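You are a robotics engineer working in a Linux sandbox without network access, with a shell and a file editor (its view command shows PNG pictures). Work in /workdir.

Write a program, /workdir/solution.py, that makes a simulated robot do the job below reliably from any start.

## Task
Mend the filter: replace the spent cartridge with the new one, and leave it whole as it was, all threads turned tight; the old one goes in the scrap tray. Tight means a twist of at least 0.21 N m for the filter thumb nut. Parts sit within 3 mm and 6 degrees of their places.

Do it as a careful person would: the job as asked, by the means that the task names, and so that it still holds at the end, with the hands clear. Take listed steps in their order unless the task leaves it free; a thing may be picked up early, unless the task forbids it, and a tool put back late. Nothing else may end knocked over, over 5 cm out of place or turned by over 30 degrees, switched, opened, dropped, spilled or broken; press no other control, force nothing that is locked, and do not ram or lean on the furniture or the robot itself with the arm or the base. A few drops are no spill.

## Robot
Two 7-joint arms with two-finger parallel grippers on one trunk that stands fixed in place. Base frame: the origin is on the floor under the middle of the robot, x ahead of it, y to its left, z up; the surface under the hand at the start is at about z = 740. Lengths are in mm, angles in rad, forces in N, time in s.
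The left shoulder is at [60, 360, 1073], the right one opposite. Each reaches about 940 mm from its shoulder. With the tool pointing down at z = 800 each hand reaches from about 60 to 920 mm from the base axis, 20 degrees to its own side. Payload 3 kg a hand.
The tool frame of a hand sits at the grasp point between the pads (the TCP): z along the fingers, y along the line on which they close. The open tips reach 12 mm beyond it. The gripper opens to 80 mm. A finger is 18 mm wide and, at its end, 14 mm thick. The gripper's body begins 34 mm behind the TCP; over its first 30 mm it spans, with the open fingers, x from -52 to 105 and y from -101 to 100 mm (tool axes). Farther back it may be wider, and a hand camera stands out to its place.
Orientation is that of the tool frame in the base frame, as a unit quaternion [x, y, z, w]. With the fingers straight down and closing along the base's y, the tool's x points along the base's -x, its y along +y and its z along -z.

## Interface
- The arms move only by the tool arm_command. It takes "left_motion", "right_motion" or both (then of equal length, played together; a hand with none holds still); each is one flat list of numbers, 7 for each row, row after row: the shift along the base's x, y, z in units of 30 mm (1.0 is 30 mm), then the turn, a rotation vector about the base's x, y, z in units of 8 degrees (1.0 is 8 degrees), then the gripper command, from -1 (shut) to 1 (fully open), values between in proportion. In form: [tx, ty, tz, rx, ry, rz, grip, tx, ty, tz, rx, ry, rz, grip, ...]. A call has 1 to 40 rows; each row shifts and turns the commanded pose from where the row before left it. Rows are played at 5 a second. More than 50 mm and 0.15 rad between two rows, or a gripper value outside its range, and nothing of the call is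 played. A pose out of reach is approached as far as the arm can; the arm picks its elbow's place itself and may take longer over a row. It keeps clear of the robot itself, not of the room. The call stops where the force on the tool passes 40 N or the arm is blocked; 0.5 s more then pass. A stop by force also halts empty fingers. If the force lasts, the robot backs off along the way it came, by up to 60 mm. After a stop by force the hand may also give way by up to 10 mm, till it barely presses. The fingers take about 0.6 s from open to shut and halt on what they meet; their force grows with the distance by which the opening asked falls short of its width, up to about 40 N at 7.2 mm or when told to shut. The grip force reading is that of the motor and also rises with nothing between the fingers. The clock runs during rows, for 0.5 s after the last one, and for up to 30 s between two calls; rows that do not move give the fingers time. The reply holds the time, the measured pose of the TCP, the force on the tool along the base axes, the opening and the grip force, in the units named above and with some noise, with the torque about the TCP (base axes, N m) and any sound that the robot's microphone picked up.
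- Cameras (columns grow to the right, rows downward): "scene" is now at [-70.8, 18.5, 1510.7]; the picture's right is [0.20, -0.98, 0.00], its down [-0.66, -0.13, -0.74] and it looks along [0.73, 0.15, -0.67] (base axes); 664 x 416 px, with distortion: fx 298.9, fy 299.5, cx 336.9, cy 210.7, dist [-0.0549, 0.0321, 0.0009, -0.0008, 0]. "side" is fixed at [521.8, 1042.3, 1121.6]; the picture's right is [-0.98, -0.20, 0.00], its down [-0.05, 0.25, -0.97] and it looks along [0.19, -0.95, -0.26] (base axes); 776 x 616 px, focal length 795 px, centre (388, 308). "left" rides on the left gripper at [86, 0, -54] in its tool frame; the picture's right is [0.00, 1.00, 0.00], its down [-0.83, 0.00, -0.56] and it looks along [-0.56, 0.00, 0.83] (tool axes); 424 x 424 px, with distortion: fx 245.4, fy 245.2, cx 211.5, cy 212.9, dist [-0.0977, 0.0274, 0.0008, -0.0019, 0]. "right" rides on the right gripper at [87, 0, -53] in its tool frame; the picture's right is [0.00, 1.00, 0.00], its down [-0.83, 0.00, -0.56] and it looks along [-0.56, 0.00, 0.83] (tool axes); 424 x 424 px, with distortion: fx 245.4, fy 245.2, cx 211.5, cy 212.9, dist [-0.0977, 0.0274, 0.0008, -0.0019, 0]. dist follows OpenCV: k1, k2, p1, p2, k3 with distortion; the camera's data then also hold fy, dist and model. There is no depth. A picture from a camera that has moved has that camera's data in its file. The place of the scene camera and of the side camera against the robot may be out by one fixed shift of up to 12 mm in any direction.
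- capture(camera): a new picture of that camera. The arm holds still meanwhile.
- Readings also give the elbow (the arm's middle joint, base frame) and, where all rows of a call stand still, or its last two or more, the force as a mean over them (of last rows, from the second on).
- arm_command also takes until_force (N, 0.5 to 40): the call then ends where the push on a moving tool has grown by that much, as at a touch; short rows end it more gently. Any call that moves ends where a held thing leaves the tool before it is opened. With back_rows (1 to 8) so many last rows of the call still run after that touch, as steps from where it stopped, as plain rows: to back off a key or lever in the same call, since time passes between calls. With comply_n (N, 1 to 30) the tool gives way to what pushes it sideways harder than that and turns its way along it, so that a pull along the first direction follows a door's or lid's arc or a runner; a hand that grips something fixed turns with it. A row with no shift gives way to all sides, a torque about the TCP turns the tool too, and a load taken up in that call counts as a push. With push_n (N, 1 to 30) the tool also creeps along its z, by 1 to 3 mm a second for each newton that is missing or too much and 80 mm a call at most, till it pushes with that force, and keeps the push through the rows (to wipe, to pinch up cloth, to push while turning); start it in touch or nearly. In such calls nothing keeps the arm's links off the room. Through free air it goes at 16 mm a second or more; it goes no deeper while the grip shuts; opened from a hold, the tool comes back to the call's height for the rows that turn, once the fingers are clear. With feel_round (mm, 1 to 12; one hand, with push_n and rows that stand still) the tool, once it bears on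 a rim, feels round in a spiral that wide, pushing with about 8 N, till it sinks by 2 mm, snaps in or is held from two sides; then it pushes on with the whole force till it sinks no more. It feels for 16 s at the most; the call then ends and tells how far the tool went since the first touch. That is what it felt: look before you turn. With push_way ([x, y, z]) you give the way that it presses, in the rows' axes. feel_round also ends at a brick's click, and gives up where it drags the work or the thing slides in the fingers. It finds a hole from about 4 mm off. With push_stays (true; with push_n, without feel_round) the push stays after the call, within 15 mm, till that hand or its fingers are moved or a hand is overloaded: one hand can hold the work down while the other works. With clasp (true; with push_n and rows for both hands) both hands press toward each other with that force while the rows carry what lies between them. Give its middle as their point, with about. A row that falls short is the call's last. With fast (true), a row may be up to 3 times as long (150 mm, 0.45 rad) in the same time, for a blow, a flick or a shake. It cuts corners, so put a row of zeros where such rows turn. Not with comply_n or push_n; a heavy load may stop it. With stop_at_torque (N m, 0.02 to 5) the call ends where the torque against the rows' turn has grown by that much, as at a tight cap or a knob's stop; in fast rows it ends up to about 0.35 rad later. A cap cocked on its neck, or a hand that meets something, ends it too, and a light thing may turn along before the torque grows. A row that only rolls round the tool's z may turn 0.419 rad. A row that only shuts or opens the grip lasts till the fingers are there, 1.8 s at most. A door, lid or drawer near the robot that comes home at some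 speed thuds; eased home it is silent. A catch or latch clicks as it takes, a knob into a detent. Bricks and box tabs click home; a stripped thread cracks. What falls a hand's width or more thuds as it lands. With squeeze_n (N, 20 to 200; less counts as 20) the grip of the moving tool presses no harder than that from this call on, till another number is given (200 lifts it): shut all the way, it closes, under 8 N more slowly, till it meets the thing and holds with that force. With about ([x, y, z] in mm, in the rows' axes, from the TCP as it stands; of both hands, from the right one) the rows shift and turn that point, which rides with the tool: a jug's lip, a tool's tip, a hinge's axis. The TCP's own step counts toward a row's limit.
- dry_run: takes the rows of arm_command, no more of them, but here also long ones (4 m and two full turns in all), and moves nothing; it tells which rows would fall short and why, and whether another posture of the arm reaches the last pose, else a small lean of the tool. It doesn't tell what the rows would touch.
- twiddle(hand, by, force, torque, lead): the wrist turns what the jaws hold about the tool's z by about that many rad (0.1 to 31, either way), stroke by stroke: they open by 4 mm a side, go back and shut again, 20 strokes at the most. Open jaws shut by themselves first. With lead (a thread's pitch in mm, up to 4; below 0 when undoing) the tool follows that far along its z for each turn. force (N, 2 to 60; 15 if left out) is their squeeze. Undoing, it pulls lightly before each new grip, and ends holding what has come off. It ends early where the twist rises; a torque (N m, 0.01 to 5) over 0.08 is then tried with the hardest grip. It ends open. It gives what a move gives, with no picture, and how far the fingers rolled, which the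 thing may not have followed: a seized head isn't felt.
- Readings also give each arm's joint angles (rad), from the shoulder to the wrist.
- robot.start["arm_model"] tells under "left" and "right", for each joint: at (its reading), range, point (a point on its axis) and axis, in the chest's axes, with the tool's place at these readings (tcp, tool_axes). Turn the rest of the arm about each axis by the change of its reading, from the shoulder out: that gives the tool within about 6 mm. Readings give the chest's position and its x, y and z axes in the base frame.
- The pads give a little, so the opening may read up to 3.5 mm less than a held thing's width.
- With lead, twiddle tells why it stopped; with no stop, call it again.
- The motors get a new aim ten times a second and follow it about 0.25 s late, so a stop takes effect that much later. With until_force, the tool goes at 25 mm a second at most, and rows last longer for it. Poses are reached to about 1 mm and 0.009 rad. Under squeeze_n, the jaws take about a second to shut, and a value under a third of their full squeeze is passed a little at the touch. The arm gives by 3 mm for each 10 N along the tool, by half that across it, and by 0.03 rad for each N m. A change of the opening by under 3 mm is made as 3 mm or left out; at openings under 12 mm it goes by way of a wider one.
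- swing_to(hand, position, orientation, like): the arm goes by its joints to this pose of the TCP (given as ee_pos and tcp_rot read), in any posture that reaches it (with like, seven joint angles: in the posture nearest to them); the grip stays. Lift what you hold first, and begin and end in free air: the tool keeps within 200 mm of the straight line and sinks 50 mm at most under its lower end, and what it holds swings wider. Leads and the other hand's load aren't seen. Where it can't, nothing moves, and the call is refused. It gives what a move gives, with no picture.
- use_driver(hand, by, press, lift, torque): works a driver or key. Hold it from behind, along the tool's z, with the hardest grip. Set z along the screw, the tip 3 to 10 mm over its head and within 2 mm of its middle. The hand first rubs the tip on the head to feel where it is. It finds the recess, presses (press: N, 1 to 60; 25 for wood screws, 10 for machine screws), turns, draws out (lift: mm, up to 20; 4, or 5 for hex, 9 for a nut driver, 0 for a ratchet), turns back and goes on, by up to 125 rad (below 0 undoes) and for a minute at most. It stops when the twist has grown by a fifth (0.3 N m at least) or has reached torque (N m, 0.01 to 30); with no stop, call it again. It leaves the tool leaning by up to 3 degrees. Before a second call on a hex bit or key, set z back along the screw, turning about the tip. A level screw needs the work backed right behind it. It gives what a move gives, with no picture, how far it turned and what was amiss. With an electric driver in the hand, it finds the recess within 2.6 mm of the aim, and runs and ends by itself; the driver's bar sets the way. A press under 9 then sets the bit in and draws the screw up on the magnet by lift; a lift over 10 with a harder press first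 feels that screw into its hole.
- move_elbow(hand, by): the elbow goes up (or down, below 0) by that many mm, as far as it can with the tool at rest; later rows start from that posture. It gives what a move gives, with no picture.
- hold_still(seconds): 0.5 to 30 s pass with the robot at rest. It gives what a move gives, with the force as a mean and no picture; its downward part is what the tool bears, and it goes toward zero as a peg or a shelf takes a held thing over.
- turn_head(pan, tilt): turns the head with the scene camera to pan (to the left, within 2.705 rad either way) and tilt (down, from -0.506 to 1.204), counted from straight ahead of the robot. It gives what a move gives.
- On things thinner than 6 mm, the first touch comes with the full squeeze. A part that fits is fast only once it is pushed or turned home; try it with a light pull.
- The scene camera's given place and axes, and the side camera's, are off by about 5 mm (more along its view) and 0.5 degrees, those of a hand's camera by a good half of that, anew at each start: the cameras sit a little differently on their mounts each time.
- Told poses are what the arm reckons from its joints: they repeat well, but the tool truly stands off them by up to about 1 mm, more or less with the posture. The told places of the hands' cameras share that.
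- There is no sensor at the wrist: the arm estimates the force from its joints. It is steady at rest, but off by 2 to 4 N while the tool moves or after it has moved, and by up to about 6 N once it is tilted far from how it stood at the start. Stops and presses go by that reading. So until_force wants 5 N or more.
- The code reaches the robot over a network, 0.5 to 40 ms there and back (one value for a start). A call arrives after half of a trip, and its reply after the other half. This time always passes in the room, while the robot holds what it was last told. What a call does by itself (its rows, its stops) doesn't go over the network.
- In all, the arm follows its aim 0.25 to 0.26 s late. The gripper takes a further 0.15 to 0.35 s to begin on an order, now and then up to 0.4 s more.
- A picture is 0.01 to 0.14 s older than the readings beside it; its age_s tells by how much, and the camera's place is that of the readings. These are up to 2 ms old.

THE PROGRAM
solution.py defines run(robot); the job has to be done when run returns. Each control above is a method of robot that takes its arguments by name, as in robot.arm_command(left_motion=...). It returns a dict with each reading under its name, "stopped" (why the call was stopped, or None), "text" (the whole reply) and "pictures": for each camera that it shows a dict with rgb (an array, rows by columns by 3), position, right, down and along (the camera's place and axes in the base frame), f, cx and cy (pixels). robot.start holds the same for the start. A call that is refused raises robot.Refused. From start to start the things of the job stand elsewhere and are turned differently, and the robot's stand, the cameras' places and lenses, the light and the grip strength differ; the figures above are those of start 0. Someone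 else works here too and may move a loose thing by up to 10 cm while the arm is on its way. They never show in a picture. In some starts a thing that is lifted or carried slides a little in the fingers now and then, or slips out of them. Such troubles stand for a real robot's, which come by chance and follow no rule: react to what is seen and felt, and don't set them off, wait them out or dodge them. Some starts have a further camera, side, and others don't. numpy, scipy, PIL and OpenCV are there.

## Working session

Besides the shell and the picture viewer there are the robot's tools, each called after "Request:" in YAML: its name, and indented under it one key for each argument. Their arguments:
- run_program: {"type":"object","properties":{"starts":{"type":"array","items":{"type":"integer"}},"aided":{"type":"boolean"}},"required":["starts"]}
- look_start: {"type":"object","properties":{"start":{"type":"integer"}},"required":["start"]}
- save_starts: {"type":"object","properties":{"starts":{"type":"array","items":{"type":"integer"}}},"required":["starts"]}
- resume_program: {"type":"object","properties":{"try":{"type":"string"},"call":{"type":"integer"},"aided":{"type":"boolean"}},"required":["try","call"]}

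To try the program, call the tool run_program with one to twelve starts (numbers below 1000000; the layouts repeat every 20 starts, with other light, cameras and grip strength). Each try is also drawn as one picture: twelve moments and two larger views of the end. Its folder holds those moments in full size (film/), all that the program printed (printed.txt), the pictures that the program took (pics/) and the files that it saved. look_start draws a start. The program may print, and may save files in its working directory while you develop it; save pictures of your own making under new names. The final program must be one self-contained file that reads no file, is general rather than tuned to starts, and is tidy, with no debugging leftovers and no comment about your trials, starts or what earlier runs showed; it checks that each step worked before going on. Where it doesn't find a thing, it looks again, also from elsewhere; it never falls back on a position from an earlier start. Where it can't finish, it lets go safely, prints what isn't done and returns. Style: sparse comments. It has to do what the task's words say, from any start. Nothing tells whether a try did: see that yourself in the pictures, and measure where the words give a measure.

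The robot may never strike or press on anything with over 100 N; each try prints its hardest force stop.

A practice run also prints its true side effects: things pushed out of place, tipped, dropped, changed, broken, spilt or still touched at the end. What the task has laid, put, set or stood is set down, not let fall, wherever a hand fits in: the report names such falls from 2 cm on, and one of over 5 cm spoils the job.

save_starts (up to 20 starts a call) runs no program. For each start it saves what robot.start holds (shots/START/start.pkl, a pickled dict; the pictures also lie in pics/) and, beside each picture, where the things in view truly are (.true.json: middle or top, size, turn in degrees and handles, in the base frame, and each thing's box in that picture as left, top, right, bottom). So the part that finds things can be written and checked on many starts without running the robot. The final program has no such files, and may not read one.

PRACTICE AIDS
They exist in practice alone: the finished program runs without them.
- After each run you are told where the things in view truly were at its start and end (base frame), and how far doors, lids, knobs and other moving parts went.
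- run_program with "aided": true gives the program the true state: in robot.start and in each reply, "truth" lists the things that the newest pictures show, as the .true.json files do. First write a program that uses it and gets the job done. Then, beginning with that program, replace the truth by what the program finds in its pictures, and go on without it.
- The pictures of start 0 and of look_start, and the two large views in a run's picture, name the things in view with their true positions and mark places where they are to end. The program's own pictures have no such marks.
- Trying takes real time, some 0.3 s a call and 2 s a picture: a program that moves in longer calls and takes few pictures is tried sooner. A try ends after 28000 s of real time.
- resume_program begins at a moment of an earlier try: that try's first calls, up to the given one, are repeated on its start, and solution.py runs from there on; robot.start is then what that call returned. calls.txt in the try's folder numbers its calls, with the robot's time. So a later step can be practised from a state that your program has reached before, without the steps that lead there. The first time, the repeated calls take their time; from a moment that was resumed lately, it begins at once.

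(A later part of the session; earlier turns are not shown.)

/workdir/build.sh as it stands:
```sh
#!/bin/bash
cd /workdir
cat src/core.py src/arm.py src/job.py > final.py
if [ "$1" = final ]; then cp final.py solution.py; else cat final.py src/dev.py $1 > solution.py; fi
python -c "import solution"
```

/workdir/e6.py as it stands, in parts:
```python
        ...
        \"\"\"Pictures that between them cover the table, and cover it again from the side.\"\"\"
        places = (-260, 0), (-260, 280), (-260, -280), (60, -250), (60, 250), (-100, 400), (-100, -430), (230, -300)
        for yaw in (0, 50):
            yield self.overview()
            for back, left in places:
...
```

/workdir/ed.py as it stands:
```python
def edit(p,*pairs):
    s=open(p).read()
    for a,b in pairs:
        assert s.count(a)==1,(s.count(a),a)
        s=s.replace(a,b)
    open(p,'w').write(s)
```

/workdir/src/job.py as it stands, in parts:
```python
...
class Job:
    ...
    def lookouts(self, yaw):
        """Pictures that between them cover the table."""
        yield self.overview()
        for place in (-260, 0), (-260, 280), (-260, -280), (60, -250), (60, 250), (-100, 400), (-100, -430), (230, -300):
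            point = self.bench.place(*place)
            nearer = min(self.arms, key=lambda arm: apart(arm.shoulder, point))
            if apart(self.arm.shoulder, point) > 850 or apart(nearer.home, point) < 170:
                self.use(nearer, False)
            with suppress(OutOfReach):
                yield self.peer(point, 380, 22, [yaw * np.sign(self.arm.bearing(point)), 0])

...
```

```bash
cd /workdir && cat src/arm.py; cat drops1.py
```

```text
# ---------------------------------------------------------------- the arms

class Setback(Exception):
    """A step went wrong in a way that another attempt may mend."""


class OutOfReach(Setback):
    """The arm can't go where it was sent."""


class Blocked(Setback):
    """The arm met something on its way."""


class Slip(Setback):
    def __init__(self, part):
        super().__init__(f'the {part.name} slipped out')
        self.part = part


class Stuck(Exception):
    """The job can't be finished."""


def orientation(yaw, tilt, bank=0):
    """The tool points down, turned by yaw; a tilt swings its tips ahead and its camera down, a bank to the left."""
    return Rot.from_euler('XZY', [bank, yaw, -tilt], degrees=True) * Rot.from_quat([0, 1, 0, 0])


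def turned(turn, pose, shift=0):
    return np.r_[turn.apply(pose[:3]) + shift, turn.apply(pose[3:])]


def hand_points(opening):
    """Points on the fingers, the gripper's body, its camera and its stem, in the tool frame."""
    body = [(x, y, -34 - 0.25 * abs(x)) for x in np.linspace(-52, 52, 11) for y in np.linspace(-101, 101, 21)]
    sides = [(x, y, z) for x in (-52, 52) for y in np.linspace(-101, 101, 17) for z in range(-106, -57, 12)]
    camera = [(x, y, z) for x, z in ((66, -38), (80, -34), (93, -34), (105, -34), (108, -52), (112, -70), (95, -88))
              for y in range(-22, 23, 11)]
    fingers = [(x, side * (opening / 2 + y), z) for side in (-1, 1) for x in (-9, 0, 9)
               for y, z in ((0, 12), (7, 12), (14, 12), (0, -5), (15, -8), (23, -19), (32, -30))]
    stem = [(*58 * way[:2], z) for way in heading(np.arange(0, 360, 10)) for z in range(-280, -120, 12)]
    return np.array(body + sides + camera + fingers + stem)


# The underside of the wrist's housing, which reaches far out to the side.
HOUSING = np.array([(x, y, -100 * (1 - (np.hypot(x, y) / 135) ** 3) ** (1 / 3))
                    for x in range(-132, 133, 12) for y in range(-132, 133, 12) if np.hypot(x, y) < 135])


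class Arm:
    """One arm. Rows are relative, so it keeps the pose that was last asked for."""

    CAMERA = np.array([86.0, 0.0, -54.0])

    def __init__(self, robot, side):
        self.robot, self.side = robot, side
        self.sign = 1 if side == 'left' else -1
        self.shoulder = np.array([60.0, 360.0 * self.sign, 1073.0])
        self.home = np.array([330.0, 340.0 * self.sign, 1150.0])
        self.opening = 80.0
        self.mount = None
        self.part = self.hold = None
        self.slid = self.gripped = 0.0
        self.aim, self.balked = None, []
        self.adopt(robot.start)

    def reading(self, name):
        return np.array(self.reply[f'{self.side}_{name}'], float)

    def adopt(self, reply):
        self.reply = reply
        self.at, self.turn = self.reading('ee_pos'), Rot.from_quat(self.reading('tcp_rot'))
        _, across, along = self.turn.as_matrix().T
        wound = self.bearing(self.at) + self.sign * np.degrees(self.reading('joint angles')[6])
        yaw = wound + (azimuth(across) - 90 - wound + 180) % 360 - 180
        self.angles = np.array([yaw, np.degrees(np.arctan2(along @ heading(yaw), -along[2]))])

    def bearing(self, point):
        return azimuth(point[:2] - self.shoulder[:2])

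    def windings(self, point, *yaws):
        """The ways to write these yaws that the last joint can turn to."""
        bearing = self.bearing(point)
        return [y for yaw in yaws for y in (yaw - 360, yaw, yaw + 360) if -198 < self.sign * (y - bearing) < 110]

    def awkward(self, point, yaw, tilt):
        """A small cost for turning the tool from its easiest yaw."""
        return abs(yaw - self.bearing(point) * abs(tilt) / 70) / 6

    def wrist(self, at, angles):
        """Where the last joint but one is at this pose of the tool."""
        along = orientation(*angles).apply(UP)
        flange = at[:3] - 207 * along
        return flange + 88 * unit(np.cross(np.cross(along, self.shoulder - flange), along))

    def spans(self, at, angles, spare=0):
        """Whether the pose is within the arm's length, and clear of where the other hand waits."""
        flange = at[:3] - 207 * orientation(*angles).apply(UP)
        return (260 < np.linalg.norm(self.wrist(at, angles) - self.shoulder) < 710 - spare
                and apart(flange, self.home * [1, -1, 1]) > 170)

    def cramped(self, at, tilt):
        """Whether the wrist can't bend up enough for this tilt so near the shoulder. Only the left elbow may help."""
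        reach = self.wrist(at, (self.bearing(at), tilt)) - self.shoulder
        span = np.linalg.norm(reach)
        forearm = np.degrees(np.arccos(-reach[2] / span) - np.arccos(min(span / 786 + 60.6 / span, 1))) - 12
        return tilt - forearm > (35 if self.side == 'left' else 30)

    def suits(self, at, tilt):
        return self.spans(at, (self.bearing(at), tilt), 5) and not self.cramped(at, tilt)

    def points(self, at, angles, opening=None, loaded=True):
        points = hand_points(self.opening if opening is None else opening)
        if loaded and self.part:
            points = np.r_[points, self.part.points(self.hold)]
        return np.r_[orientation(*angles).apply(points) + at, HOUSING + self.wrist(at, angles)]

    def rows(self, path, step, degrees=8):
        rows, at, turn = [], self.at, self.turn
        for point, angles in path:
            shift, spin = point - at, (orientation(*angles) * turn.inv()).as_rotvec(degrees=True)
            n = int(np.ceil(max(np.linalg.norm(shift) / step, np.linalg.norm(spin) / degrees, 1)))
            rows += [[*shift / 30 / n, *spin / 8 / n]] * n
            at, turn = point, orientation(*angles)
        return rows

    def motion(self, rows):
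        return {f'{self.side}_motion': [float(x) for row in rows for x in (*row, self.opening / 40 - 1)]}

    def reaches(self, path):
        """Whether the arm can go through these poses one after the other."""
        at, angles = self.aim = path[-1]
        balked = any(apart(at, a) < 25 and np.all(abs(angles - b) < (40, 6)) for a, b in self.balked)
        if balked or not all(self.spans(*pose) for pose in path):
            return False
        steps = []
        for (a, turn_a), (b, turn_b) in zip([(self.at, self.angles), *path], path):
            n = int(np.max(np.abs(np.subtract(turn_b, turn_a))) // 35) + 1
            steps += zip(np.linspace(a, b, n + 1)[1:], np.linspace(turn_a, turn_b, n + 1)[1:])
        try:
            return 'every row is in reach' in self.robot.dry_run(**self.motion(self.rows(steps, 2000, 90)))['text']
        except self.robot.Refused:
            return False

    def heed(self, reply):
        """Takes in the reply to a move; returns why the move was stopped, if it was."""
        self.reply, stopped = reply, reply['stopped']
        slipped = self.part and (self.reading('gripper_width') < 8 or 'left the tool' in (stopped or ''))
        if stopped or slipped:
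            self.adopt(reply)
        if slipped:
            lost, self.part = self.part, None
            raise Slip(lost)
        return stopped

    def send(self, rows, **options):
        """Plays rows; True if a touch or a feel ended them."""
        for first in range(0, len(rows), 40):
            stopped = self.heed(self.robot.arm_command(**self.motion(rows[first:first + 40]), **options))
            if stopped and ('feel_round' in options or 'as was asked' in stopped):
                return True
            if stopped:
                raise Blocked(stopped)
        return False

    def follow(self, path, step=30, **options):
        """Goes through (point, angles) poses; True if a touch ended it."""
        goal, angles = path[-1]
        far = np.linalg.norm(goal - self.at) > 3
        if self.send(self.rows(path, step), **options):
            return True
        self.adopt(self.reply)
        slack = (self.turn * orientation(*angles).inv()).as_rotvec()
        if np.linalg.norm(self.at - goal) > 4 or np.linalg.norm(slack) > 0.05:
            raise OutOfReach(f'the {self.side} arm fell short')
        self.at = goal + 0.5 * far * (self.at - goal)
        self.turn = Rot.from_rotvec(0.5 * far * slack) * orientation(*angles)
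        self.angles = np.array(angles, float)
        return False

    def unbank(self, clear, upright):
        """Draws a level hand back and points it down again, even if its load slips meanwhile."""
        try:
            self.follow([clear, upright] if abs(self.turn.apply(UP)[2]) < 0.5 else [upright], 25)
        except Slip:
            self.follow([upright], 25)
        self.angles = self.angles[:2]

    def cruise(self, path, wary):
        """Follows a long path with the elbow up; the right one has a wall beside it and is watched all the way."""
        stage = 4 if self.side == 'right' else len(path)
        for first in range(0, len(path), stage):
            elbow = self.reading('elbow')
            aside = (elbow - self.shoulder) @ heading(self.bearing(self.at) - 90)
            winged = self.side == 'right' and (elbow[1] < -430 or aside > 70 and self.bearing(self.at) > 20)
            if winged or abs(aside) > 70 and not (first or self.part):
                with suppress(self.robot.Refused):
                    self.heed(self.robot.move_elbow(hand=self.side, by=200))
                    self.adopt(self.reply)
            if wary and winged and abs(self.reading('joint angles')[0]) > 1.3:
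                raise OutOfReach('the shoulder is turning over')
            self.follow(path[first:first + stage], 11 if self.part else 33)

    def twisted(self):
        """Whether the upper arm or the forearm has rolled far from its usual posture."""
        return np.max(np.abs(self.reading('joint angles')[[2, 4]])) > 1.5

    def swing(self, at, angles):
        """Goes through free air by its joints, to end in its usual posture."""
        out = self.sign * np.radians(self.bearing(at))
        like = [-out, 0, 0, 2.4, 0, 1, self.sign * np.radians(angles[0]) - out]
        try:
            stopped = self.heed(self.robot.swing_to(hand=self.side, position=at.tolist(), like=like,
                                                    orientation=orientation(*angles).as_quat().tolist()))
        except self.robot.Refused as refusal:
            raise OutOfReach(str(refusal))
        self.adopt(self.reply)
        if stopped:
            raise Setback(stopped)

    def lift(self, by, step=15):
        self.follow([(self.at + by * UP, self.angles)], step)

    def lower(self, goal, step):
        """Goes down to the goal or to a touch, which it tries twice; returns how far it stayed above the goal."""
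        touched = np.inf
        while self.follow([(goal, self.angles)], step, until_force=7):
            above = self.at[2] - goal[2]
            if above < 1 or touched - above < 1.5:
                return above
            touched = above
            self.lift(2.5)
            step = min(step, 1.5)
        return 0.0

    def jaws(self, opening, squeeze=40):
        if opening:
            self.part = self.hold = None
        self.opening = opening
        self.send([[0] * 6], squeeze_n=squeeze)
        return self.reading('gripper_width')

    def grasp(self, part, pose):
        """Notes that the shut fingers hold this part."""
        self.part, self.slid, self.gripped = part, 0.0, self.reading('gripper_width')
        self.hold = turned(self.turn.inv(), pose - np.r_[self.at, 0, 0, 0]) * [1, 0, 1, 1, 0, 1]
        self.hold[3:] = unit(self.hold[3:])

    def twiddle(self, **options):
        self.adopt(self.robot.twiddle(hand=self.side, **options))
        self.opening = float(self.reading('gripper_width'))
        return self.reply['stopped']

    def look(self, close=False):
        """A picture; what is close lies in the hand's shade, where its colour can't be trusted."""
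        pic = self.robot.capture(camera=self.side)['pictures'][self.side]
        return View(pic, np.zeros(6) if self.mount is None else self.mount, self.reading('gripper_width'), not close)
_DROPS.update({('thumb nut',1):(30,90),('pressure plate',1):(50,110),('bowl',1):(130,200),('spent cartridge',1):(130,190)})
```

```bash
cd /workdir && python - <<'E'
from ed import edit
edit('src/job.py',("""        for place in (-260, 0), (-260, 280), (-260, -280), (60, -250), (60, 250), (-100, 400), (-100, -430), (230, -300):
""","""        places = (-260, 0), (-260, 280), (-260, -280), (60, -250), (60, 250), (-100, 400), (-100, -430), (230, -300)
        for place in places:
"""))
E
./build.sh; awk 'length>120' final.py; cat src/dev.py; sed -n 296,310p src/job.py
```

```text
# ================================================================ development harness
import pickle, sys, traceback, time, random
np.set_printoptions(precision=1, suppress=True, linewidth=200)
_T, _LOG, _J, _MOV = {}, [], {}, []
_NM = {'thumb nut': 'filter thumb nut', 'bowl': 'filter bowl', 'board': 'filter parts board'}
def _truth(th): return _T.get(_NM.get(th.name, th.name))
def _err(th, pose=None):
    pose = th.pose if pose is None else pose
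    if pose is None: return f'{th.name}: none'
    t = _truth(th); s = f'{th.name} {pose[:3]} lean {lean_of(pose):.0f} az {azimuth(pose[3:]):.0f}'
    return s + (f" err {pose[:3] - t['centre']} true tilt {t['tilt']}" if t else '')
def _clock():
    j = _J['job']; return max(a.reply['clock'] for a in j.arms)
_OUT = None
def _say(*a): print(f'[{_clock():6.0f}]', *a, file=_OUT, flush=True)
_print = print
def print(*a, **k):
    if 'file' not in k: _print(*a, file=_OUT, flush=True)
    _print(*a, **k)
class _Robot:
    def __init__(s, r): s._r = r; s.Refused = r.Refused; s.start = r.start; s.drop = None
    def __getattr__(s, n):
        f = getattr(s._r, n)
        def g(**k):
            if n == 'arm_command' and s.drop is not None and _J['job'].arm.part:
                arm = _J['job'].arm; key = arm.side + '_motion'; rows = np.reshape(k[key], (-1, 7))
                d = np.cumsum(np.linalg.norm(rows[:, :3], axis=1) * 30)
                if d[-1] > s.drop and 'until_force' not in k:
                    i = int(np.searchsorted(d, s.drop)); rows = rows[:i + 3].copy(); w = (arm.reading('gripper_width') + 12) / 40 - 1
                    rows[max(i - 1, 0):, 6] = min(w, 1); s.drop = None
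                    r = f(**{key: rows.ravel().tolist()}); r['stopped'] = 'the held thing left the tool'; _say('INJECTED drop of', arm.part.name, r[arm.side + '_ee_pos'])
                    return r
                s.drop -= d[-1]
            r = f(**k)
            for t in r.get('truth', []): _T[t['name']] = t
            if n not in ('capture', 'dry_run'): _MOV.append((r['clock'], sys._getframe(1).f_code.co_name, {h: (r[h + '_ee_pos'], r[h + '_joint angles'], r[h + '_elbow'], r[h + '_ft_force'], r[h + '_gripper_width']) for h in ('left', 'right')}))
            if n == 'move_elbow': _say('ELBOW', k['hand'], np.round(_MOV[-2][2][k['hand']][2]), np.round(_MOV[-1][2][k['hand']][2]))
            if n == 'swing_to': _say('SWING', k['hand'], _MOV[-2][2][k['hand']][:2])
            if n == 'capture':
                fr = sys._getframe(1); tags = []
                while fr and len(tags) < 6:
                    if fr.f_code.co_name not in ('look', 'peer', 'w', 'persist', 'run', '_run'): tags.append(fr.f_code.co_name + (':' + fr.f_locals['part'].name if getattr(fr.f_locals.get('part'), 'name', None) else ''))
                    fr = fr.f_back
                j = _J['job']; b = j.bench
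                _LOG.append(dict(tag=' '.join(tags[:2]), pic=r['pictures'][k['camera']], truth=r.get('truth'), all=dict(_T), w=float(j.arm.reading('gripper_width')), hand=k['camera'], mount=j.arm.mount,
                                 p=j.arm.reading('ee_pos'), q=j.arm.reading('tcp_rot'), hold=j.arm.hold, clock=_clock(), stack=[p.name for p in b.stack],
                                 poses={t.name: None if t.pose is None else t.pose.copy() for t in (b.board, b.head, b.tray, *b.parts)}))
            elif n == 'dry_run':
                if 'every row' not in r['text']: _say('  dry:', r['text'][:110].replace('\n', ' '))
            elif (r.get('stopped') and 'as was asked' not in r['stopped']) or 'heard' in r.get('text', ''):
                h = _J['job'].arm.side; _say('  stop:', n, r['stopped'], r[h + '_ee_pos'], r[h + '_ft_force'], [l for l in r['text'].split('\n') if 'heard' in l])
            return r
        return g
def _wrap(cls, name, show):
    f = getattr(cls, name)
    def w(self, *a, **k):
        r = f(self, *a, **k); m = show(self, r, *a)
        if m: _say(name, m)
        return r
    setattr(cls, name, w)
_wrap(Job, 'calibrate', lambda j, r: f'{j.arm.side} {j.arm.mount[:3]} {np.degrees(j.arm.mount[3:]).round(2).tolist()} {_err(j.bench.head)}')
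_wrap(Job, 'examine', lambda j, r, p, g: f'#{len(_LOG)} {r} {_err(p)}')
_wrap(Job, 'weigh', lambda j, r, p, v, m: f'  {r.score:.2f} lean {lean_of(r.pose):.0f}')
_wrap(Job, 'examine_rod', lambda j, r, p: f'#{len(_LOG)} {r} {_err(p)} head {j.bench.head.pose[:2]}')
_wrap(Job, 'height_on_rod', lambda j, r, p, v: f'  {r.score:.2f} rise {r.pose[2] - p.seat:.0f}' if len(v) == 3 else None)
_wrap(Job, 'choose_grasp', lambda j, r, p, *w: f'  {j.arm.side} ' + ('none' if r is None else f'{r.at} {r.angles} open {r.opening:.0f}'))
_wrap(Job, 'check_hold', lambda j, r: f'  {j.arm.hold[:3]} {j.upright_tilt():.1f}' + (f" true {j.arm.turn.inv().apply(_truth(j.arm.part)['centre'] - j.arm.reading('ee_pos'))}" if _T else ''))
_wrap(Job, 'placing', lambda j, r, *a: f'  {r[0]} {r[1]}')
_wrap(Arm, 'lower', lambda a, r, g, s: f'  above {r:.1f} z {a.at[2]:.1f} F {a.reading("ft_force")}' if r else None)
_wrap(Job, 'twist', lambda j, r: _J.setdefault('tw', []).append(round(float(r), 2)))
_wrap(Job, 'pull_tight', lambda j, r: f"{r} {_J.pop('tw')}")
_wrap(Job, 'turn_over', lambda j, r: f'{j.arm.side} {j.arm.hold}')
_lifted = Job.lifted
def _lift(self, part):
    _lifted(self, part); n = _J.setdefault('n', {}); n[part.name] = n.get(part.name, 0) + 1
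    self.robot.drop = _J['rng'].uniform(*_DROPS[part.name, n[part.name]]) if (part.name, n[part.name]) in _DROPS else None
Job.lifted = _lift
_DROPS = {}
_run = run
def run(robot):
    global _OUT; _OUT = open('dev.txt', 'w')
    init = Job.__init__
    def keep(self, r): init(self, r); _J['job'] = self
    Job.__init__ = keep; _J['rng'] = random.Random(str(robot.start['left_ee_pos']) + str(_DROPS))
    for t in robot.start.get('truth', []): _T[t['name']] = t
    t0 = time.process_time()
    try: _run(_Robot(robot))
    except Exception: print(traceback.format_exc()[-1500:])
    finally:
        pickle.dump(_LOG, open('log.pkl', 'wb')); pickle.dump(_MOV, open('mov.pkl', 'wb')); print('cpu', round(time.process_time() - t0), 'pics', len(_LOG))
        sys.stdout.flush()
        if not (self.comb(part, 0, LIKELY) or self.comb(part, 50, 0.4)):
            raise Stuck(f'the {part.name} was not found')

    def comb(self, part, yaw, bar):
        """Searches the table and the rod for a part; True once a close look matches it better than the bar."""
        bench, refuted = self.bench, []
        for count, view in enumerate(self.lookouts(yaw)):
            bench.refresh(view)
            guesses = [] if part.pose is None else [part.pose]
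            part.pose = None
            for score, pose in bench.search(part, view):
                tries = sum(apart(pose, other) < 40 for other in refuted + 2 * guesses)
                if score > POSSIBLE and tries < 2:
                    guesses.append(pose)
            for guess in guesses[:2]:
```

Request:
run_program:
  starts: [130,131,133,134,135,136,137,138,139,140,141,142]

```text
start 130: the program ran to its end; ended at 383 s after 119 calls; force stops 0; side effects: none; picture: runs/035_start130/film.png
truly, at the start (base frame, mm): filter head middle [674.0, 65.0, 828.0], turned -76.0 degrees; new cartridge middle [585.0, -197.0, 786.0], turned 78.0 degrees; pressure plate middle [674.0, 65.0, 874.0], turned -76.0 degrees; filter bowl middle [674.0, 65.0, 840.0], turned -76.0 degrees; filter thumb nut middle [674.0, 65.0, 896.0], turned -76.0 degrees; spent cartridge middle [674.0, 65.0, 828.0], turned -76.0 degrees; scrap top [664.0, 237.0, 753.0], turned -99.0 degrees; scrap tray middle [664.0, 237.0, 764.0], turned -99.0 degrees; filter parts board middle [673.0, 33.0, 744.0], turned -99.0 degrees
truly, at the end (base frame, mm): filter head middle [674.0, 65.0, 828.0], turned -76.0 degrees; new cartridge middle [585.0, -197.0, 786.0], turned 78.0 degrees; pressure plate middle [464.0, 248.0, 748.0], turned -76.0 degrees; filter bowl middle [471.0, 95.0, 789.0], turned -77.0 degrees; filter thumb nut middle [474.0, -73.0, 748.0], turned -15.0 degrees; spent cartridge middle [651.0, 241.0, 790.0], turned -59.0 degrees; scrap top [665.0, 237.0, 753.0], turned -99.0 degrees; scrap tray middle [665.0, 237.0, 764.0], turned -99.0 degrees; filter parts board middle [674.0, 33.0, 744.0], turned -99.0 degrees; water filter leaflet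 middle [966.0, 323.0, 873.0], turned -92.0 degrees
Traceback (most recent call last):
  File "solution.py", line 1728, in run
    try: _run(_Robot(robot))
         ~~~~^^^^^^^^^^^^^^^
  File "solution.py", line 1634, in run
    job.persist(*todo[0][1:])
    ~~~~~~~~~~~^^^^^^^^^^^^^^
  File "solution.py", line 1555, in persist
    if step(*parts):
       ~~~~^^^^^^^^
  File "solution.py", line 1573, in throw_out
    self.locate(part)
    ~~~~~~~~~~~^^^^^^
  File "solution.py", line 1139, in locate
    if not (self.comb(part, 0, LIKELY) or self.comb(part, 50, 0.4)):
            ~~~~~~~~~^^^^^^^^^^^^^^^^^
  File "solution.py", line 1156, in comb
    if self.examine(part, guess, bar):
       ~~~~~~~~~~~~^^^^^^^^^^^^^^^^^^
  File "solution.py", line 1698, in w
    r = f(self, *a, **k); m = show(self, r, *a)
                              ~~~~^^^^^^^^^^^^^
TypeError: <lambda>() takes 4 positional arguments but 5 were given

cpu 10 pics 27

start 131: the program ran to its end; ended at 375 s after 118 calls; force stops 0; side effects: none; picture: runs/035_start131/film.png
truly, at the start (base frame, mm): filter head middle [723.0, 80.0, 828.0], turned -105.0 degrees; new cartridge middle [701.0, -97.0, 786.0], turned -58.0 degrees; pressure plate middle [723.0, 80.0, 874.0], turned -105.0 degrees; filter bowl middle [723.0, 80.0, 840.0], turned -105.0 degrees; filter thumb nut middle [723.0, 80.0, 896.0], turned -105.0 degrees; spent cartridge middle [723.0, 80.0, 828.0], turned -105.0 degrees; scrap top [700.0, 257.0, 753.0], turned -92.0 degrees; scrap tray middle [700.0, 257.0, 764.0], turned -92.0 degrees
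truly, at the end (base frame, mm): filter head middle [723.0, 80.0, 828.0], turned -105.0 degrees; new cartridge middle [701.0, -97.0, 786.0], turned -58.0 degrees; pressure plate middle [522.0, 31.0, 748.0], turned -105.0 degrees; filter bowl middle [547.0, -149.0, 789.0], turned -105.0 degrees; filter thumb nut middle [526.0, 122.0, 748.0], turned -50.0 degrees; spent cartridge middle [688.0, 256.0, 790.0], turned -91.0 degrees; scrap top [700.0, 257.0, 753.0], turned -92.0 degrees; scrap tray middle [700.0, 257.0, 764.0], turned -92.0 degrees; filter parts board middle [732.0, 55.0, 744.0], turned -92.0 degrees; water filter leaflet middle [1010.0, 403.0, 873.0], turned -89.0 degrees
Traceback (most recent call last):
  File "solution.py", line 1728, in run
    try: _run(_Robot(robot))
         ~~~~^^^^^^^^^^^^^^^
  File "solution.py", line 1634, in run
    job.persist(*todo[0][1:])
    ~~~~~~~~~~~^^^^^^^^^^^^^^
  File "solution.py", line 1555, in persist
    if step(*parts):
       ~~~~^^^^^^^^
  File "solution.py", line 1573, in throw_out
    self.locate(part)
    ~~~~~~~~~~~^^^^^^
  File "solution.py", line 1139, in locate
    if not (self.comb(part, 0, LIKELY) or self.comb(part, 50, 0.4)):
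            ~~~~~~~~~^^^^^^^^^^^^^^^^^
  File "solution.py", line 1156, in comb
    if self.examine(part, guess, bar):
       ~~~~~~~~~~~~^^^^^^^^^^^^^^^^^^
  File "solution.py", line 1698, in w
    r = f(self, *a, **k); m = show(self, r, *a)
                              ~~~~^^^^^^^^^^^^^
TypeError: <lambda>() takes 4 positional arguments but 5 were given

cpu 11 pics 27

start 133: the program ran to its end; ended at 375 s after 117 calls; force stops 0; side effects: none; picture: runs/035_start133/film.png
truly, at the start (base frame, mm): filter head middle [755.0, 90.0, 828.0], turned -96.0 degrees; new cartridge middle [706.0, -124.0, 786.0], turned -141.0 degrees; pressure plate middle [755.0, 90.0, 874.0], turned -96.0 degrees; filter bowl middle [755.0, 90.0, 840.0], turned -96.0 degrees; filter thumb nut middle [755.0, 90.0, 896.0], turned -96.0 degrees; spent cartridge middle [755.0, 90.0, 828.0], turned -96.0 degrees; scrap top [708.0, 286.0, 753.0], turned -92.0 degrees; scrap tray middle [708.0, 286.0, 764.0], turned -92.0 degrees
truly, at the end (base frame, mm): filter head middle [755.0, 90.0, 828.0], turned -96.0 degrees; new cartridge middle [706.0, -124.0, 786.0], turned -141.0 degrees; pressure plate middle [566.0, -95.0, 748.0], turned -96.0 degrees; filter bowl middle [573.0, 161.0, 789.0], turned -96.0 degrees; filter thumb nut middle [568.0, -4.0, 748.0], turned -45.0 degrees; spent cartridge middle [701.0, 279.0, 790.0], turned -84.0 degrees; scrap top [708.0, 286.0, 753.0], turned -92.0 degrees; scrap tray middle [708.0, 286.0, 764.0], turned -92.0 degrees; filter parts board middle [742.0, 84.0, 744.0], turned -92.0 degrees; water filter leaflet middle [1015.0, 303.0, 873.0], turned -89.0 degrees
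Traceback (most recent call last):
  File "solution.py", line 1728, in run
    try: _run(_Robot(robot))
         ~~~~^^^^^^^^^^^^^^^
  File "solution.py", line 1634, in run
    job.persist(*todo[0][1:])
    ~~~~~~~~~~~^^^^^^^^^^^^^^
  File "solution.py", line 1555, in persist
    if step(*parts):
       ~~~~^^^^^^^^
  File "solution.py", line 1573, in throw_out
    self.locate(part)
    ~~~~~~~~~~~^^^^^^
  File "solution.py", line 1139, in locate
    if not (self.comb(part, 0, LIKELY) or self.comb(part, 50, 0.4)):
            ~~~~~~~~~^^^^^^^^^^^^^^^^^
  File "solution.py", line 1156, in comb
    if self.examine(part, guess, bar):
       ~~~~~~~~~~~~^^^^^^^^^^^^^^^^^^
  File "solution.py", line 1698, in w
    r = f(self, *a, **k); m = show(self, r, *a)
                              ~~~~^^^^^^^^^^^^^
TypeError: <lambda>() takes 4 positional arguments but 5 were given

cpu 11 pics 27

start 134: the program ran to its end; ended at 381 s after 124 calls; force stops 0; side effects: none; picture: runs/035_start134/film.png
truly, at the start (base frame, mm): filter head middle [606.0, -15.0, 828.0], turned -82.0 degrees; new cartridge middle [601.0, -239.0, 786.0], turned -61.0 degrees; pressure plate middle [606.0, -15.0, 874.0], turned -82.0 degrees; filter bowl middle [606.0, -15.0, 840.0], turned -82.0 degrees; filter thumb nut middle [606.0, -15.0, 896.0], turned -82.0 degrees; spent cartridge middle [606.0, -15.0, 828.0], turned -82.0 degrees; scrap top [604.0, 202.0, 753.0], turned -90.0 degrees; scrap tray middle [604.0, 202.0, 764.0], turned -90.0 degrees; filter parts board middle [642.0, 2.0, 744.0], turned -90.0 degrees
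truly, at the end (base frame, mm): filter head middle [606.0, -15.0, 828.0], turned -82.0 degrees; new cartridge middle [601.0, -239.0, 786.0], turned -61.0 degrees; pressure plate middle [468.0, -163.0, 748.0], turned -81.0 degrees; filter bowl middle [442.0, 107.0, 789.0], turned -82.0 degrees; filter thumb nut middle [410.0, -56.0, 748.0], turned -15.0 degrees; spent cartridge middle [599.0, 203.0, 790.0], turned -82.0 degrees; scrap top [604.0, 202.0, 753.0], turned -90.0 degrees; scrap tray middle [604.0, 202.0, 764.0], turned -90.0 degrees; filter parts board middle [642.0, 2.0, 744.0], turned -90.0 degrees; water filter leaflet middle [918.0, 205.0, 873.0], turned -87.0 degrees; label middle [558.0, 635.0, 815.0], turned -90.0 degrees; label feeder middle [601.0, 635.0, 777.0], turned -90.0 degrees
Traceback (most recent call last):
  File "solution.py", line 1728, in run
    try: _run(_Robot(robot))
         ~~~~^^^^^^^^^^^^^^^
  File "solution.py", line 1634, in run
    job.persist(*todo[0][1:])
    ~~~~~~~~~~~^^^^^^^^^^^^^^
  File "solution.py", line 1555, in persist
    if step(*parts):
       ~~~~^^^^^^^^
  File "solution.py", line 1573, in throw_out
    self.locate(part)
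    ~~~~~~~~~~~^^^^^^
  File "solution.py", line 1139, in locate
    if not (self.comb(part, 0, LIKELY) or self.comb(part, 50, 0.4)):
            ~~~~~~~~~^^^^^^^^^^^^^^^^^
  File "solution.py", line 1156, in comb
    if self.examine(part, guess, bar):
       ~~~~~~~~~~~~^^^^^^^^^^^^^^^^^^
  File "solution.py", line 1698, in w
    r = f(self, *a, **k); m = show(self, r, *a)
                              ~~~~^^^^^^^^^^^^^
TypeError: <lambda>() takes 4 positional arguments but 5 were given

cpu 12 pics 27

start 135: the program ran to its end; ended at 385 s after 124 calls; force stops 0; side effects: none; picture: runs/035_start135/film.png
truly, at the start (base frame, mm): filter head middle [644.0, -29.0, 828.0], turned -78.0 degrees; new cartridge middle [625.0, -210.0, 786.0], turned -116.0 degrees; pressure plate middle [644.0, -29.0, 874.0], turned -78.0 degrees; filter bowl middle [644.0, -29.0, 840.0], turned -78.0 degrees; filter thumb nut middle [644.0, -29.0, 896.0], turned -78.0 degrees; spent cartridge middle [644.0, -29.0, 828.0], turned -78.0 degrees; scrap top [602.0, 153.0, 753.0], turned -91.0 degrees; scrap tray middle [602.0, 153.0, 764.0], turned -91.0 degrees; filter parts board middle [638.0, -48.0, 744.0], turned -91.0 degrees
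truly, at the end (base frame, mm): filter head middle [644.0, -29.0, 828.0], turned -78.0 degrees; new cartridge middle [625.0, -210.0, 786.0], turned -116.0 degrees; pressure plate middle [460.0, -206.0, 748.0], turned -77.0 degrees; filter bowl middle [437.0, 90.0, 789.0], turned -79.0 degrees; filter thumb nut middle [462.0, -117.0, 748.0], turned -15.0 degrees; spent cartridge middle [591.0, 155.0, 790.0], turned -77.0 degrees; scrap top [602.0, 153.0, 753.0], turned -91.0 degrees; scrap tray middle [602.0, 153.0, 764.0], turned -91.0 degrees; filter parts board middle [638.0, -48.0, 744.0], turned -91.0 degrees; water filter leaflet middle [895.0, 203.0, 873.0], turned -92.0 degrees
Traceback (most recent call last):
  File "solution.py", line 1728, in run
    try: _run(_Robot(robot))
         ~~~~^^^^^^^^^^^^^^^
  File "solution.py", line 1634, in run
    job.persist(*todo[0][1:])
    ~~~~~~~~~~~^^^^^^^^^^^^^^
  File "solution.py", line 1555, in persist
    if step(*parts):
       ~~~~^^^^^^^^
  File "solution.py", line 1573, in throw_out
    self.locate(part)
    ~~~~~~~~~~~^^^^^^
  File "solution.py", line 1139, in locate
    if not (self.comb(part, 0, LIKELY) or self.comb(part, 50, 0.4)):
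            ~~~~~~~~~^^^^^^^^^^^^^^^^^
  File "solution.py", line 1156, in comb
    if self.examine(part, guess, bar):
       ~~~~~~~~~~~~^^^^^^^^^^^^^^^^^^
  File "solution.py", line 1698, in w
    r = f(self, *a, **k); m = show(self, r, *a)
                              ~~~~^^^^^^^^^^^^^
TypeError: <lambda>() takes 4 positional arguments but 5 were given

cpu 11 pics 27

start 136: the program ran to its end; ended at 388 s after 123 calls; force stops 0; side effects: none; picture: runs/035_start136/film.png
truly, at the start (base frame, mm): filter head middle [690.0, -85.0, 828.0], turned -78.0 degrees; new cartridge middle [577.0, -273.0, 786.0], turned -99.0 degrees; pressure plate middle [690.0, -85.0, 874.0], turned -78.0 degrees; filter bowl middle [690.0, -85.0, 840.0], turned -78.0 degrees; filter thumb nut middle [690.0, -85.0, 896.0], turned -78.0 degrees; spent cartridge middle [690.0, -85.0, 828.0], turned -78.0 degrees; scrap top [639.0, 141.0, 753.0], turned -87.0 degrees; scrap tray middle [639.0, 141.0, 764.0], turned -87.0 degrees
truly, at the end (base frame, mm): filter head middle [689.0, -85.0, 828.0], turned -78.0 degrees; new cartridge middle [577.0, -273.0, 786.0], turned -99.0 degrees; pressure plate middle [431.0, -202.0, 748.0], turned -78.0 degrees; filter bowl middle [511.0, 27.0, 789.0], turned -78.0 degrees; filter thumb nut middle [488.0, -140.0, 748.0], turned -15.0 degrees; spent cartridge middle [628.0, 144.0, 790.0], turned -61.0 degrees; scrap top [639.0, 141.0, 753.0], turned -87.0 degrees; scrap tray middle [639.0, 141.0, 764.0], turned -87.0 degrees; filter parts board middle [688.0, -57.0, 744.0], turned -87.0 degrees; water filter leaflet middle [968.0, 129.0, 873.0], turned -87.0 degrees
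Traceback (most recent call last):
  File "solution.py", line 1728, in run
    try: _run(_Robot(robot))
         ~~~~^^^^^^^^^^^^^^^
  File "solution.py", line 1634, in run
    job.persist(*todo[0][1:])
    ~~~~~~~~~~~^^^^^^^^^^^^^^
  File "solution.py", line 1555, in persist
    if step(*parts):
       ~~~~^^^^^^^^
  File "solution.py", line 1573, in throw_out
    self.locate(part)
    ~~~~~~~~~~~^^^^^^
  File "solution.py", line 1139, in locate
    if not (self.comb(part, 0, LIKELY) or self.comb(part, 50, 0.4)):
            ~~~~~~~~~^^^^^^^^^^^^^^^^^
  File "solution.py", line 1156, in comb
    if self.examine(part, guess, bar):
       ~~~~~~~~~~~~^^^^^^^^^^^^^^^^^^
  File "solution.py", line 1698, in w
    r = f(self, *a, **k); m = show(self, r, *a)
                              ~~~~^^^^^^^^^^^^^
TypeError: <lambda>() takes 4 positional arguments but 5 were given

cpu 12 pics 27

start 137: the program ran to its end; ended at 386 s after 120 calls; force stops 0; side effects: none; picture: runs/035_start137/film.png
truly, at the start (base frame, mm): filter head middle [722.0, 124.0, 828.0], turned -92.0 degrees; new cartridge middle [557.0, -37.0, 786.0], turned 43.0 degrees; pressure plate middle [722.0, 124.0, 874.0], turned -92.0 degrees; filter bowl middle [722.0, 124.0, 840.0], turned -92.0 degrees; filter thumb nut middle [722.0, 124.0, 896.0], turned -92.0 degrees; spent cartridge middle [722.0, 124.0, 828.0], turned -92.0 degrees; scrap top [649.0, 312.0, 753.0], turned -93.0 degrees; scrap tray middle [649.0, 312.0, 764.0], turned -93.0 degrees
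truly, at the end (base frame, mm): filter head middle [722.0, 124.0, 828.0], turned -92.0 degrees; new cartridge middle [557.0, -37.0, 786.0], turned 43.0 degrees; pressure plate middle [408.0, -30.0, 748.0], turned -92.0 degrees; filter bowl middle [510.0, 190.0, 789.0], turned -91.0 degrees; filter thumb nut middle [413.0, 61.0, 748.0], turned -45.0 degrees; spent cartridge middle [641.0, 309.0, 790.0], turned -76.0 degrees; scrap top [649.0, 312.0, 753.0], turned -93.0 degrees; scrap tray middle [649.0, 312.0, 764.0], turned -93.0 degrees; filter parts board middle [679.0, 110.0, 744.0], turned -93.0 degrees; water filter leaflet middle [968.0, 270.0, 873.0], turned -91.0 degrees
Traceback (most recent call last):
  File "solution.py", line 1728, in run
    try: _run(_Robot(robot))
         ~~~~^^^^^^^^^^^^^^^
  File "solution.py", line 1634, in run
    job.persist(*todo[0][1:])
    ~~~~~~~~~~~^^^^^^^^^^^^^^
  File "solution.py", line 1555, in persist
    if step(*parts):
       ~~~~^^^^^^^^
  File "solution.py", line 1573, in throw_out
    self.locate(part)
    ~~~~~~~~~~~^^^^^^
  File "solution.py", line 1139, in locate
    if not (self.comb(part, 0, LIKELY) or self.comb(part, 50, 0.4)):
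            ~~~~~~~~~^^^^^^^^^^^^^^^^^
  File "solution.py", line 1156, in comb
    if self.examine(part, guess, bar):
       ~~~~~~~~~~~~^^^^^^^^^^^^^^^^^^
  File "solution.py", line 1698, in w
    r = f(self, *a, **k); m = show(self, r, *a)
                              ~~~~^^^^^^^^^^^^^
TypeError: <lambda>() takes 4 positional arguments but 5 were given

cpu 12 pics 27

start 138: the program ran to its end; ended at 383 s after 121 calls; force stops 0; side effects: none; picture: runs/035_start138/film.png
truly, at the start (base frame, mm): filter head middle [653.0, 4.0, 828.0], turned -88.0 degrees; new cartridge middle [599.0, -251.0, 786.0], turned 34.0 degrees; pressure plate middle [653.0, 4.0, 874.0], turned -88.0 degrees; filter bowl middle [653.0, 4.0, 840.0], turned -88.0 degrees; filter thumb nut middle [653.0, 4.0, 896.0], turned -88.0 degrees; spent cartridge middle [653.0, 4.0, 828.0], turned -88.0 degrees; scrap top [581.0, 176.0, 753.0], turned -84.0 degrees; scrap tray middle [581.0, 176.0, 764.0], turned -84.0 degrees; filter parts board middle [642.0, -18.0, 744.0], turned -84.0 degrees
truly, at the end (base frame, mm): filter head middle [653.0, 4.0, 828.0], turned -88.0 degrees; new cartridge middle [599.0, -251.0, 786.0], turned 34.0 degrees; pressure plate middle [378.0, -91.0, 748.0], turned -88.0 degrees; filter bowl middle [454.0, 51.0, 789.0], turned -89.0 degrees; filter thumb nut middle [470.0, -114.0, 748.0], turned -28.0 degrees; spent cartridge middle [575.0, 179.0, 790.0], turned -88.0 degrees; scrap top [581.0, 176.0, 753.0], turned -84.0 degrees; scrap tray middle [581.0, 176.0, 764.0], turned -84.0 degrees; filter parts board middle [642.0, -18.0, 744.0], turned -84.0 degrees; water filter leaflet middle [919.0, 180.0, 873.0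], turned -90.0 degrees
Traceback (most recent call last):
  File "solution.py", line 1728, in run
    try: _run(_Robot(robot))
         ~~~~^^^^^^^^^^^^^^^
  File "solution.py", line 1634, in run
    job.persist(*todo[0][1:])
    ~~~~~~~~~~~^^^^^^^^^^^^^^
  File "solution.py", line 1555, in persist
    if step(*parts):
       ~~~~^^^^^^^^
  File "solution.py", line 1573, in throw_out
    self.locate(part)
    ~~~~~~~~~~~^^^^^^
  File "solution.py", line 1139, in locate
    if not (self.comb(part, 0, LIKELY) or self.comb(part, 50, 0.4)):
            ~~~~~~~~~^^^^^^^^^^^^^^^^^
  File "solution.py", line 1156, in comb
    if self.examine(part, guess, bar):
       ~~~~~~~~~~~~^^^^^^^^^^^^^^^^^^
  File "solution.py", line 1698, in w
    r = f(self, *a, **k); m = show(self, r, *a)
                              ~~~~^^^^^^^^^^^^^
TypeError: <lambda>() takes 4 positional arguments but 5 were given

cpu 12 pics 28

start 139: the program ran to its end; ended at 377 s after 119 calls; force stops 0; side effects: none; picture: runs/035_start139/film.png
truly, at the start (base frame, mm): filter head middle [670.0, 65.0, 828.0], turned -73.0 degrees; new cartridge middle [646.0, -104.0, 786.0], turned 42.0 degrees; pressure plate middle [670.0, 65.0, 874.0], turned -73.0 degrees; filter bowl middle [670.0, 65.0, 840.0], turned -73.0 degrees; filter thumb nut middle [670.0, 65.0, 896.0], turned -73.0 degrees; spent cartridge middle [670.0, 65.0, 828.0], turned -73.0 degrees; scrap top [596.0, 236.0, 753.0], turned -86.0 degrees; scrap tray middle [596.0, 236.0, 764.0], turned -86.0 degrees
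truly, at the end (base frame, mm): filter head middle [670.0, 65.0, 828.0], turned -73.0 degrees; new cartridge middle [646.0, -104.0, 786.0], turned 42.0 degrees; pressure plate middle [469.0, 114.0, 748.0], turned -73.0 degrees; filter bowl middle [484.0, -141.0, 789.0], turned -72.0 degrees; filter thumb nut middle [473.0, 24.0, 748.0], turned -15.0 degrees; spent cartridge middle [587.0, 230.0, 790.0], turned -60.0 degrees; scrap top [596.0, 236.0, 753.0], turned -86.0 degrees; scrap tray middle [596.0, 236.0, 764.0], turned -86.0 degrees; filter parts board middle [650.0, 39.0, 744.0], turned -86.0 degrees; water filter leaflet middle [918.0, 232.0, 873.0], turned -91.0 degrees
Traceback (most recent call last):
  File "solution.py", line 1728, in run
    try: _run(_Robot(robot))
         ~~~~^^^^^^^^^^^^^^^
  File "solution.py", line 1634, in run
    job.persist(*todo[0][1:])
    ~~~~~~~~~~~^^^^^^^^^^^^^^
  File "solution.py", line 1555, in persist
    if step(*parts):
       ~~~~^^^^^^^^
  File "solution.py", line 1573, in throw_out
    self.locate(part)
    ~~~~~~~~~~~^^^^^^
  File "solution.py", line 1139, in locate
    if not (self.comb(part, 0, LIKELY) or self.comb(part, 50, 0.4)):
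            ~~~~~~~~~^^^^^^^^^^^^^^^^^
  File "solution.py", line 1156, in comb
    if self.examine(part, guess, bar):
       ~~~~~~~~~~~~^^^^^^^^^^^^^^^^^^
  File "solution.py", line 1698, in w
    r = f(self, *a, **k); m = show(self, r, *a)
                              ~~~~^^^^^^^^^^^^^
TypeError: <lambda>() takes 4 positional arguments but 5 were given

cpu 10 pics 27

start 140: the program ran to its end; ended at 386 s after 119 calls; force stops 0; side effects: none; picture: runs/035_start140/film.png
truly, at the start (base frame, mm): filter head middle [711.0, 113.0, 828.0], turned -67.0 degrees; new cartridge middle [637.0, -82.0, 786.0], turned -92.0 degrees; pressure plate middle [711.0, 113.0, 874.0], turned -67.0 degrees; filter bowl middle [711.0, 113.0, 840.0], turned -67.0 degrees; filter thumb nut middle [711.0, 113.0, 896.0], turned -67.0 degrees; spent cartridge middle [711.0, 113.0, 828.0], turned -67.0 degrees; scrap top [639.0, 322.0, 753.0], turned -85.0 degrees; scrap tray middle [639.0, 322.0, 764.0], turned -85.0 degrees
truly, at the end (base frame, mm): filter head middle [711.0, 113.0, 828.0], turned -67.0 degrees; new cartridge middle [637.0, -82.0, 786.0], turned -92.0 degrees; pressure plate middle [433.0, 57.0, 748.0], turned -68.0 degrees; filter bowl middle [511.0, 199.0, 789.0], turned -67.0 degrees; filter thumb nut middle [526.0, 35.0, 748.0], turned -15.0 degrees; spent cartridge middle [622.0, 319.0, 790.0], turned -54.0 degrees; scrap top [639.0, 322.0, 753.0], turned -85.0 degrees; scrap tray middle [639.0, 322.0, 764.0], turned -85.0 degrees; filter parts board middle [697.0, 126.0, 744.0], turned -85.0 degrees; water filter leaflet middle [969.0, 375.0, 873.0], turned -91.0 degrees
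Traceback (most recent call last):
  File "solution.py", line 1728, in run
    try: _run(_Robot(robot))
         ~~~~^^^^^^^^^^^^^^^
  File "solution.py", line 1634, in run
    job.persist(*todo[0][1:])
    ~~~~~~~~~~~^^^^^^^^^^^^^^
  File "solution.py", line 1555, in persist
    if step(*parts):
       ~~~~^^^^^^^^
  File "solution.py", line 1573, in throw_out
    self.locate(part)
    ~~~~~~~~~~~^^^^^^
  File "solution.py", line 1139, in locate
    if not (self.comb(part, 0, LIKELY) or self.comb(part, 50, 0.4)):
            ~~~~~~~~~^^^^^^^^^^^^^^^^^
  File "solution.py", line 1156, in comb
    if self.examine(part, guess, bar):
       ~~~~~~~~~~~~^^^^^^^^^^^^^^^^^^
  File "solution.py", line 1698, in w
    r = f(self, *a, **k); m = show(self, r, *a)
                              ~~~~^^^^^^^^^^^^^
TypeError: <lambda>() takes 4 positional arguments but 5 were given

cpu 12 pics 27

start 141: the program ran to its end; ended at 385 s after 119 calls; force stops 0; side effects: none; picture: runs/035_start141/film.png
truly, at the start (base frame, mm): filter head middle [663.0, 42.0, 828.0], turned -88.0 degrees; new cartridge middle [543.0, -106.0, 786.0], turned -67.0 degrees; pressure plate middle [663.0, 42.0, 874.0], turned -88.0 degrees; filter bowl middle [663.0, 42.0, 840.0], turned -88.0 degrees; filter thumb nut middle [663.0, 42.0, 896.0], turned -88.0 degrees; spent cartridge middle [663.0, 42.0, 828.0], turned -88.0 degrees; scrap top [614.0, 239.0, 753.0], turned -91.0 degrees; scrap tray middle [614.0, 239.0, 764.0], turned -91.0 degrees; water filter leaflet middle [902.0, 222.0, 873.0], turned -93.0 degrees; filter parts board middle [649.0, 38.0, 744.0], turned -91.0 degrees
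truly, at the end (base frame, mm): filter head middle [663.0, 43.0, 828.0], turned -88.0 degrees; new cartridge middle [543.0, -105.0, 786.0], turned -67.0 degrees; pressure plate middle [379.0, -87.0, 748.0], turned -88.0 degrees; filter bowl middle [476.0, 151.0, 789.0], turned -88.0 degrees; filter thumb nut middle [411.0, 2.0, 748.0], turned -33.0 degrees; spent cartridge middle [607.0, 238.0, 790.0], turned -74.0 degrees; scrap top [614.0, 239.0, 753.0], turned -91.0 degrees; scrap tray middle [614.0, 239.0, 764.0], turned -91.0 degrees; filter parts board middle [650.0, 38.0, 744.0], turned -91.0 degrees; water filter leaflet middle [902.0, 222.0, 873.0], turned -93.0 degrees
Traceback (most recent call last):
  File "solution.py", line 1728, in run
    try: _run(_Robot(robot))
         ~~~~^^^^^^^^^^^^^^^
  File "solution.py", line 1634, in run
    job.persist(*todo[0][1:])
    ~~~~~~~~~~~^^^^^^^^^^^^^^
  File "solution.py", line 1555, in persist
    if step(*parts):
       ~~~~^^^^^^^^
  File "solution.py", line 1573, in throw_out
    self.locate(part)
    ~~~~~~~~~~~^^^^^^
  File "solution.py", line 1139, in locate
    if not (self.comb(part, 0, LIKELY) or self.comb(part, 50, 0.4)):
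            ~~~~~~~~~^^^^^^^^^^^^^^^^^
  File "solution.py", line 1156, in comb
    if self.examine(part, guess, bar):
       ~~~~~~~~~~~~^^^^^^^^^^^^^^^^^^
  File "solution.py", line 1698, in w
    r = f(self, *a, **k); m = show(self, r, *a)
                              ~~~~^^^^^^^^^^^^^
TypeError: <lambda>() takes 4 positional arguments but 5 were given

cpu 11 pics 27

start 142: the program ran to its end; ended at 387 s after 121 calls; force stops 0; side effects: none; picture: runs/035_start142/film.png
truly, at the start (base frame, mm): filter head middle [622.0, 20.0, 828.0], turned -98.0 degrees; new cartridge middle [596.0, -179.0, 786.0], turned -169.0 degrees; pressure plate middle [622.0, 20.0, 874.0], turned -98.0 degrees; filter bowl middle [622.0, 20.0, 840.0], turned -98.0 degrees; filter thumb nut middle [622.0, 20.0, 896.0], turned -98.0 degrees; spent cartridge middle [622.0, 20.0, 828.0], turned -98.0 degrees; scrap top [590.0, 230.0, 753.0], turned -91.0 degrees; scrap tray middle [590.0, 230.0, 764.0], turned -91.0 degrees; water filter leaflet middle [902.0, 354.0, 873.0], turned -85.0 degrees; filter parts board middle [627.0, 30.0, 744.0], turned -91.0 degrees
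truly, at the end (base frame, mm): filter head middle [622.0, 20.0, 828.0], turned -98.0 degrees; new cartridge middle [596.0, -179.0, 786.0], turned -169.0 degrees; pressure plate middle [362.0, -12.0, 748.0], turned -98.0 degrees; filter bowl middle [456.0, 122.0, 789.0], turned -98.0 degrees; filter thumb nut middle [451.0, -87.0, 748.0], turned -45.0 degrees; spent cartridge middle [584.0, 226.0, 790.0], turned -75.0 degrees; scrap top [590.0, 230.0, 753.0], turned -91.0 degrees; scrap tray middle [590.0, 230.0, 764.0], turned -91.0 degrees; filter parts board middle [627.0, 30.0, 744.0], turned -91.0 degrees; water filter leaflet middle [902.0, 354.0, 873.0], turned -85.0 degrees
Traceback (most recent call last):
  File "solution.py", line 1728, in run
    try: _run(_Robot(robot))
         ~~~~^^^^^^^^^^^^^^^
  File "solution.py", line 1634, in run
    job.persist(*todo[0][1:])
    ~~~~~~~~~~~^^^^^^^^^^^^^^
  File "solution.py", line 1555, in persist
    if step(*parts):
       ~~~~^^^^^^^^
  File "solution.py", line 1573, in throw_out
    self.locate(part)
    ~~~~~~~~~~~^^^^^^
  File "solution.py", line 1139, in locate
    if not (self.comb(part, 0, LIKELY) or self.comb(part, 50, 0.4)):
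            ~~~~~~~~~^^^^^^^^^^^^^^^^^
  File "solution.py", line 1156, in comb
    if self.examine(part, guess, bar):
       ~~~~~~~~~~~~^^^^^^^^^^^^^^^^^^
  File "solution.py", line 1698, in w
    r = f(self, *a, **k); m = show(self, r, *a)
                              ~~~~^^^^^^^^^^^^^
TypeError: <lambda>() takes 4 positional arguments but 5 were given

cpu 13 pics 27
```

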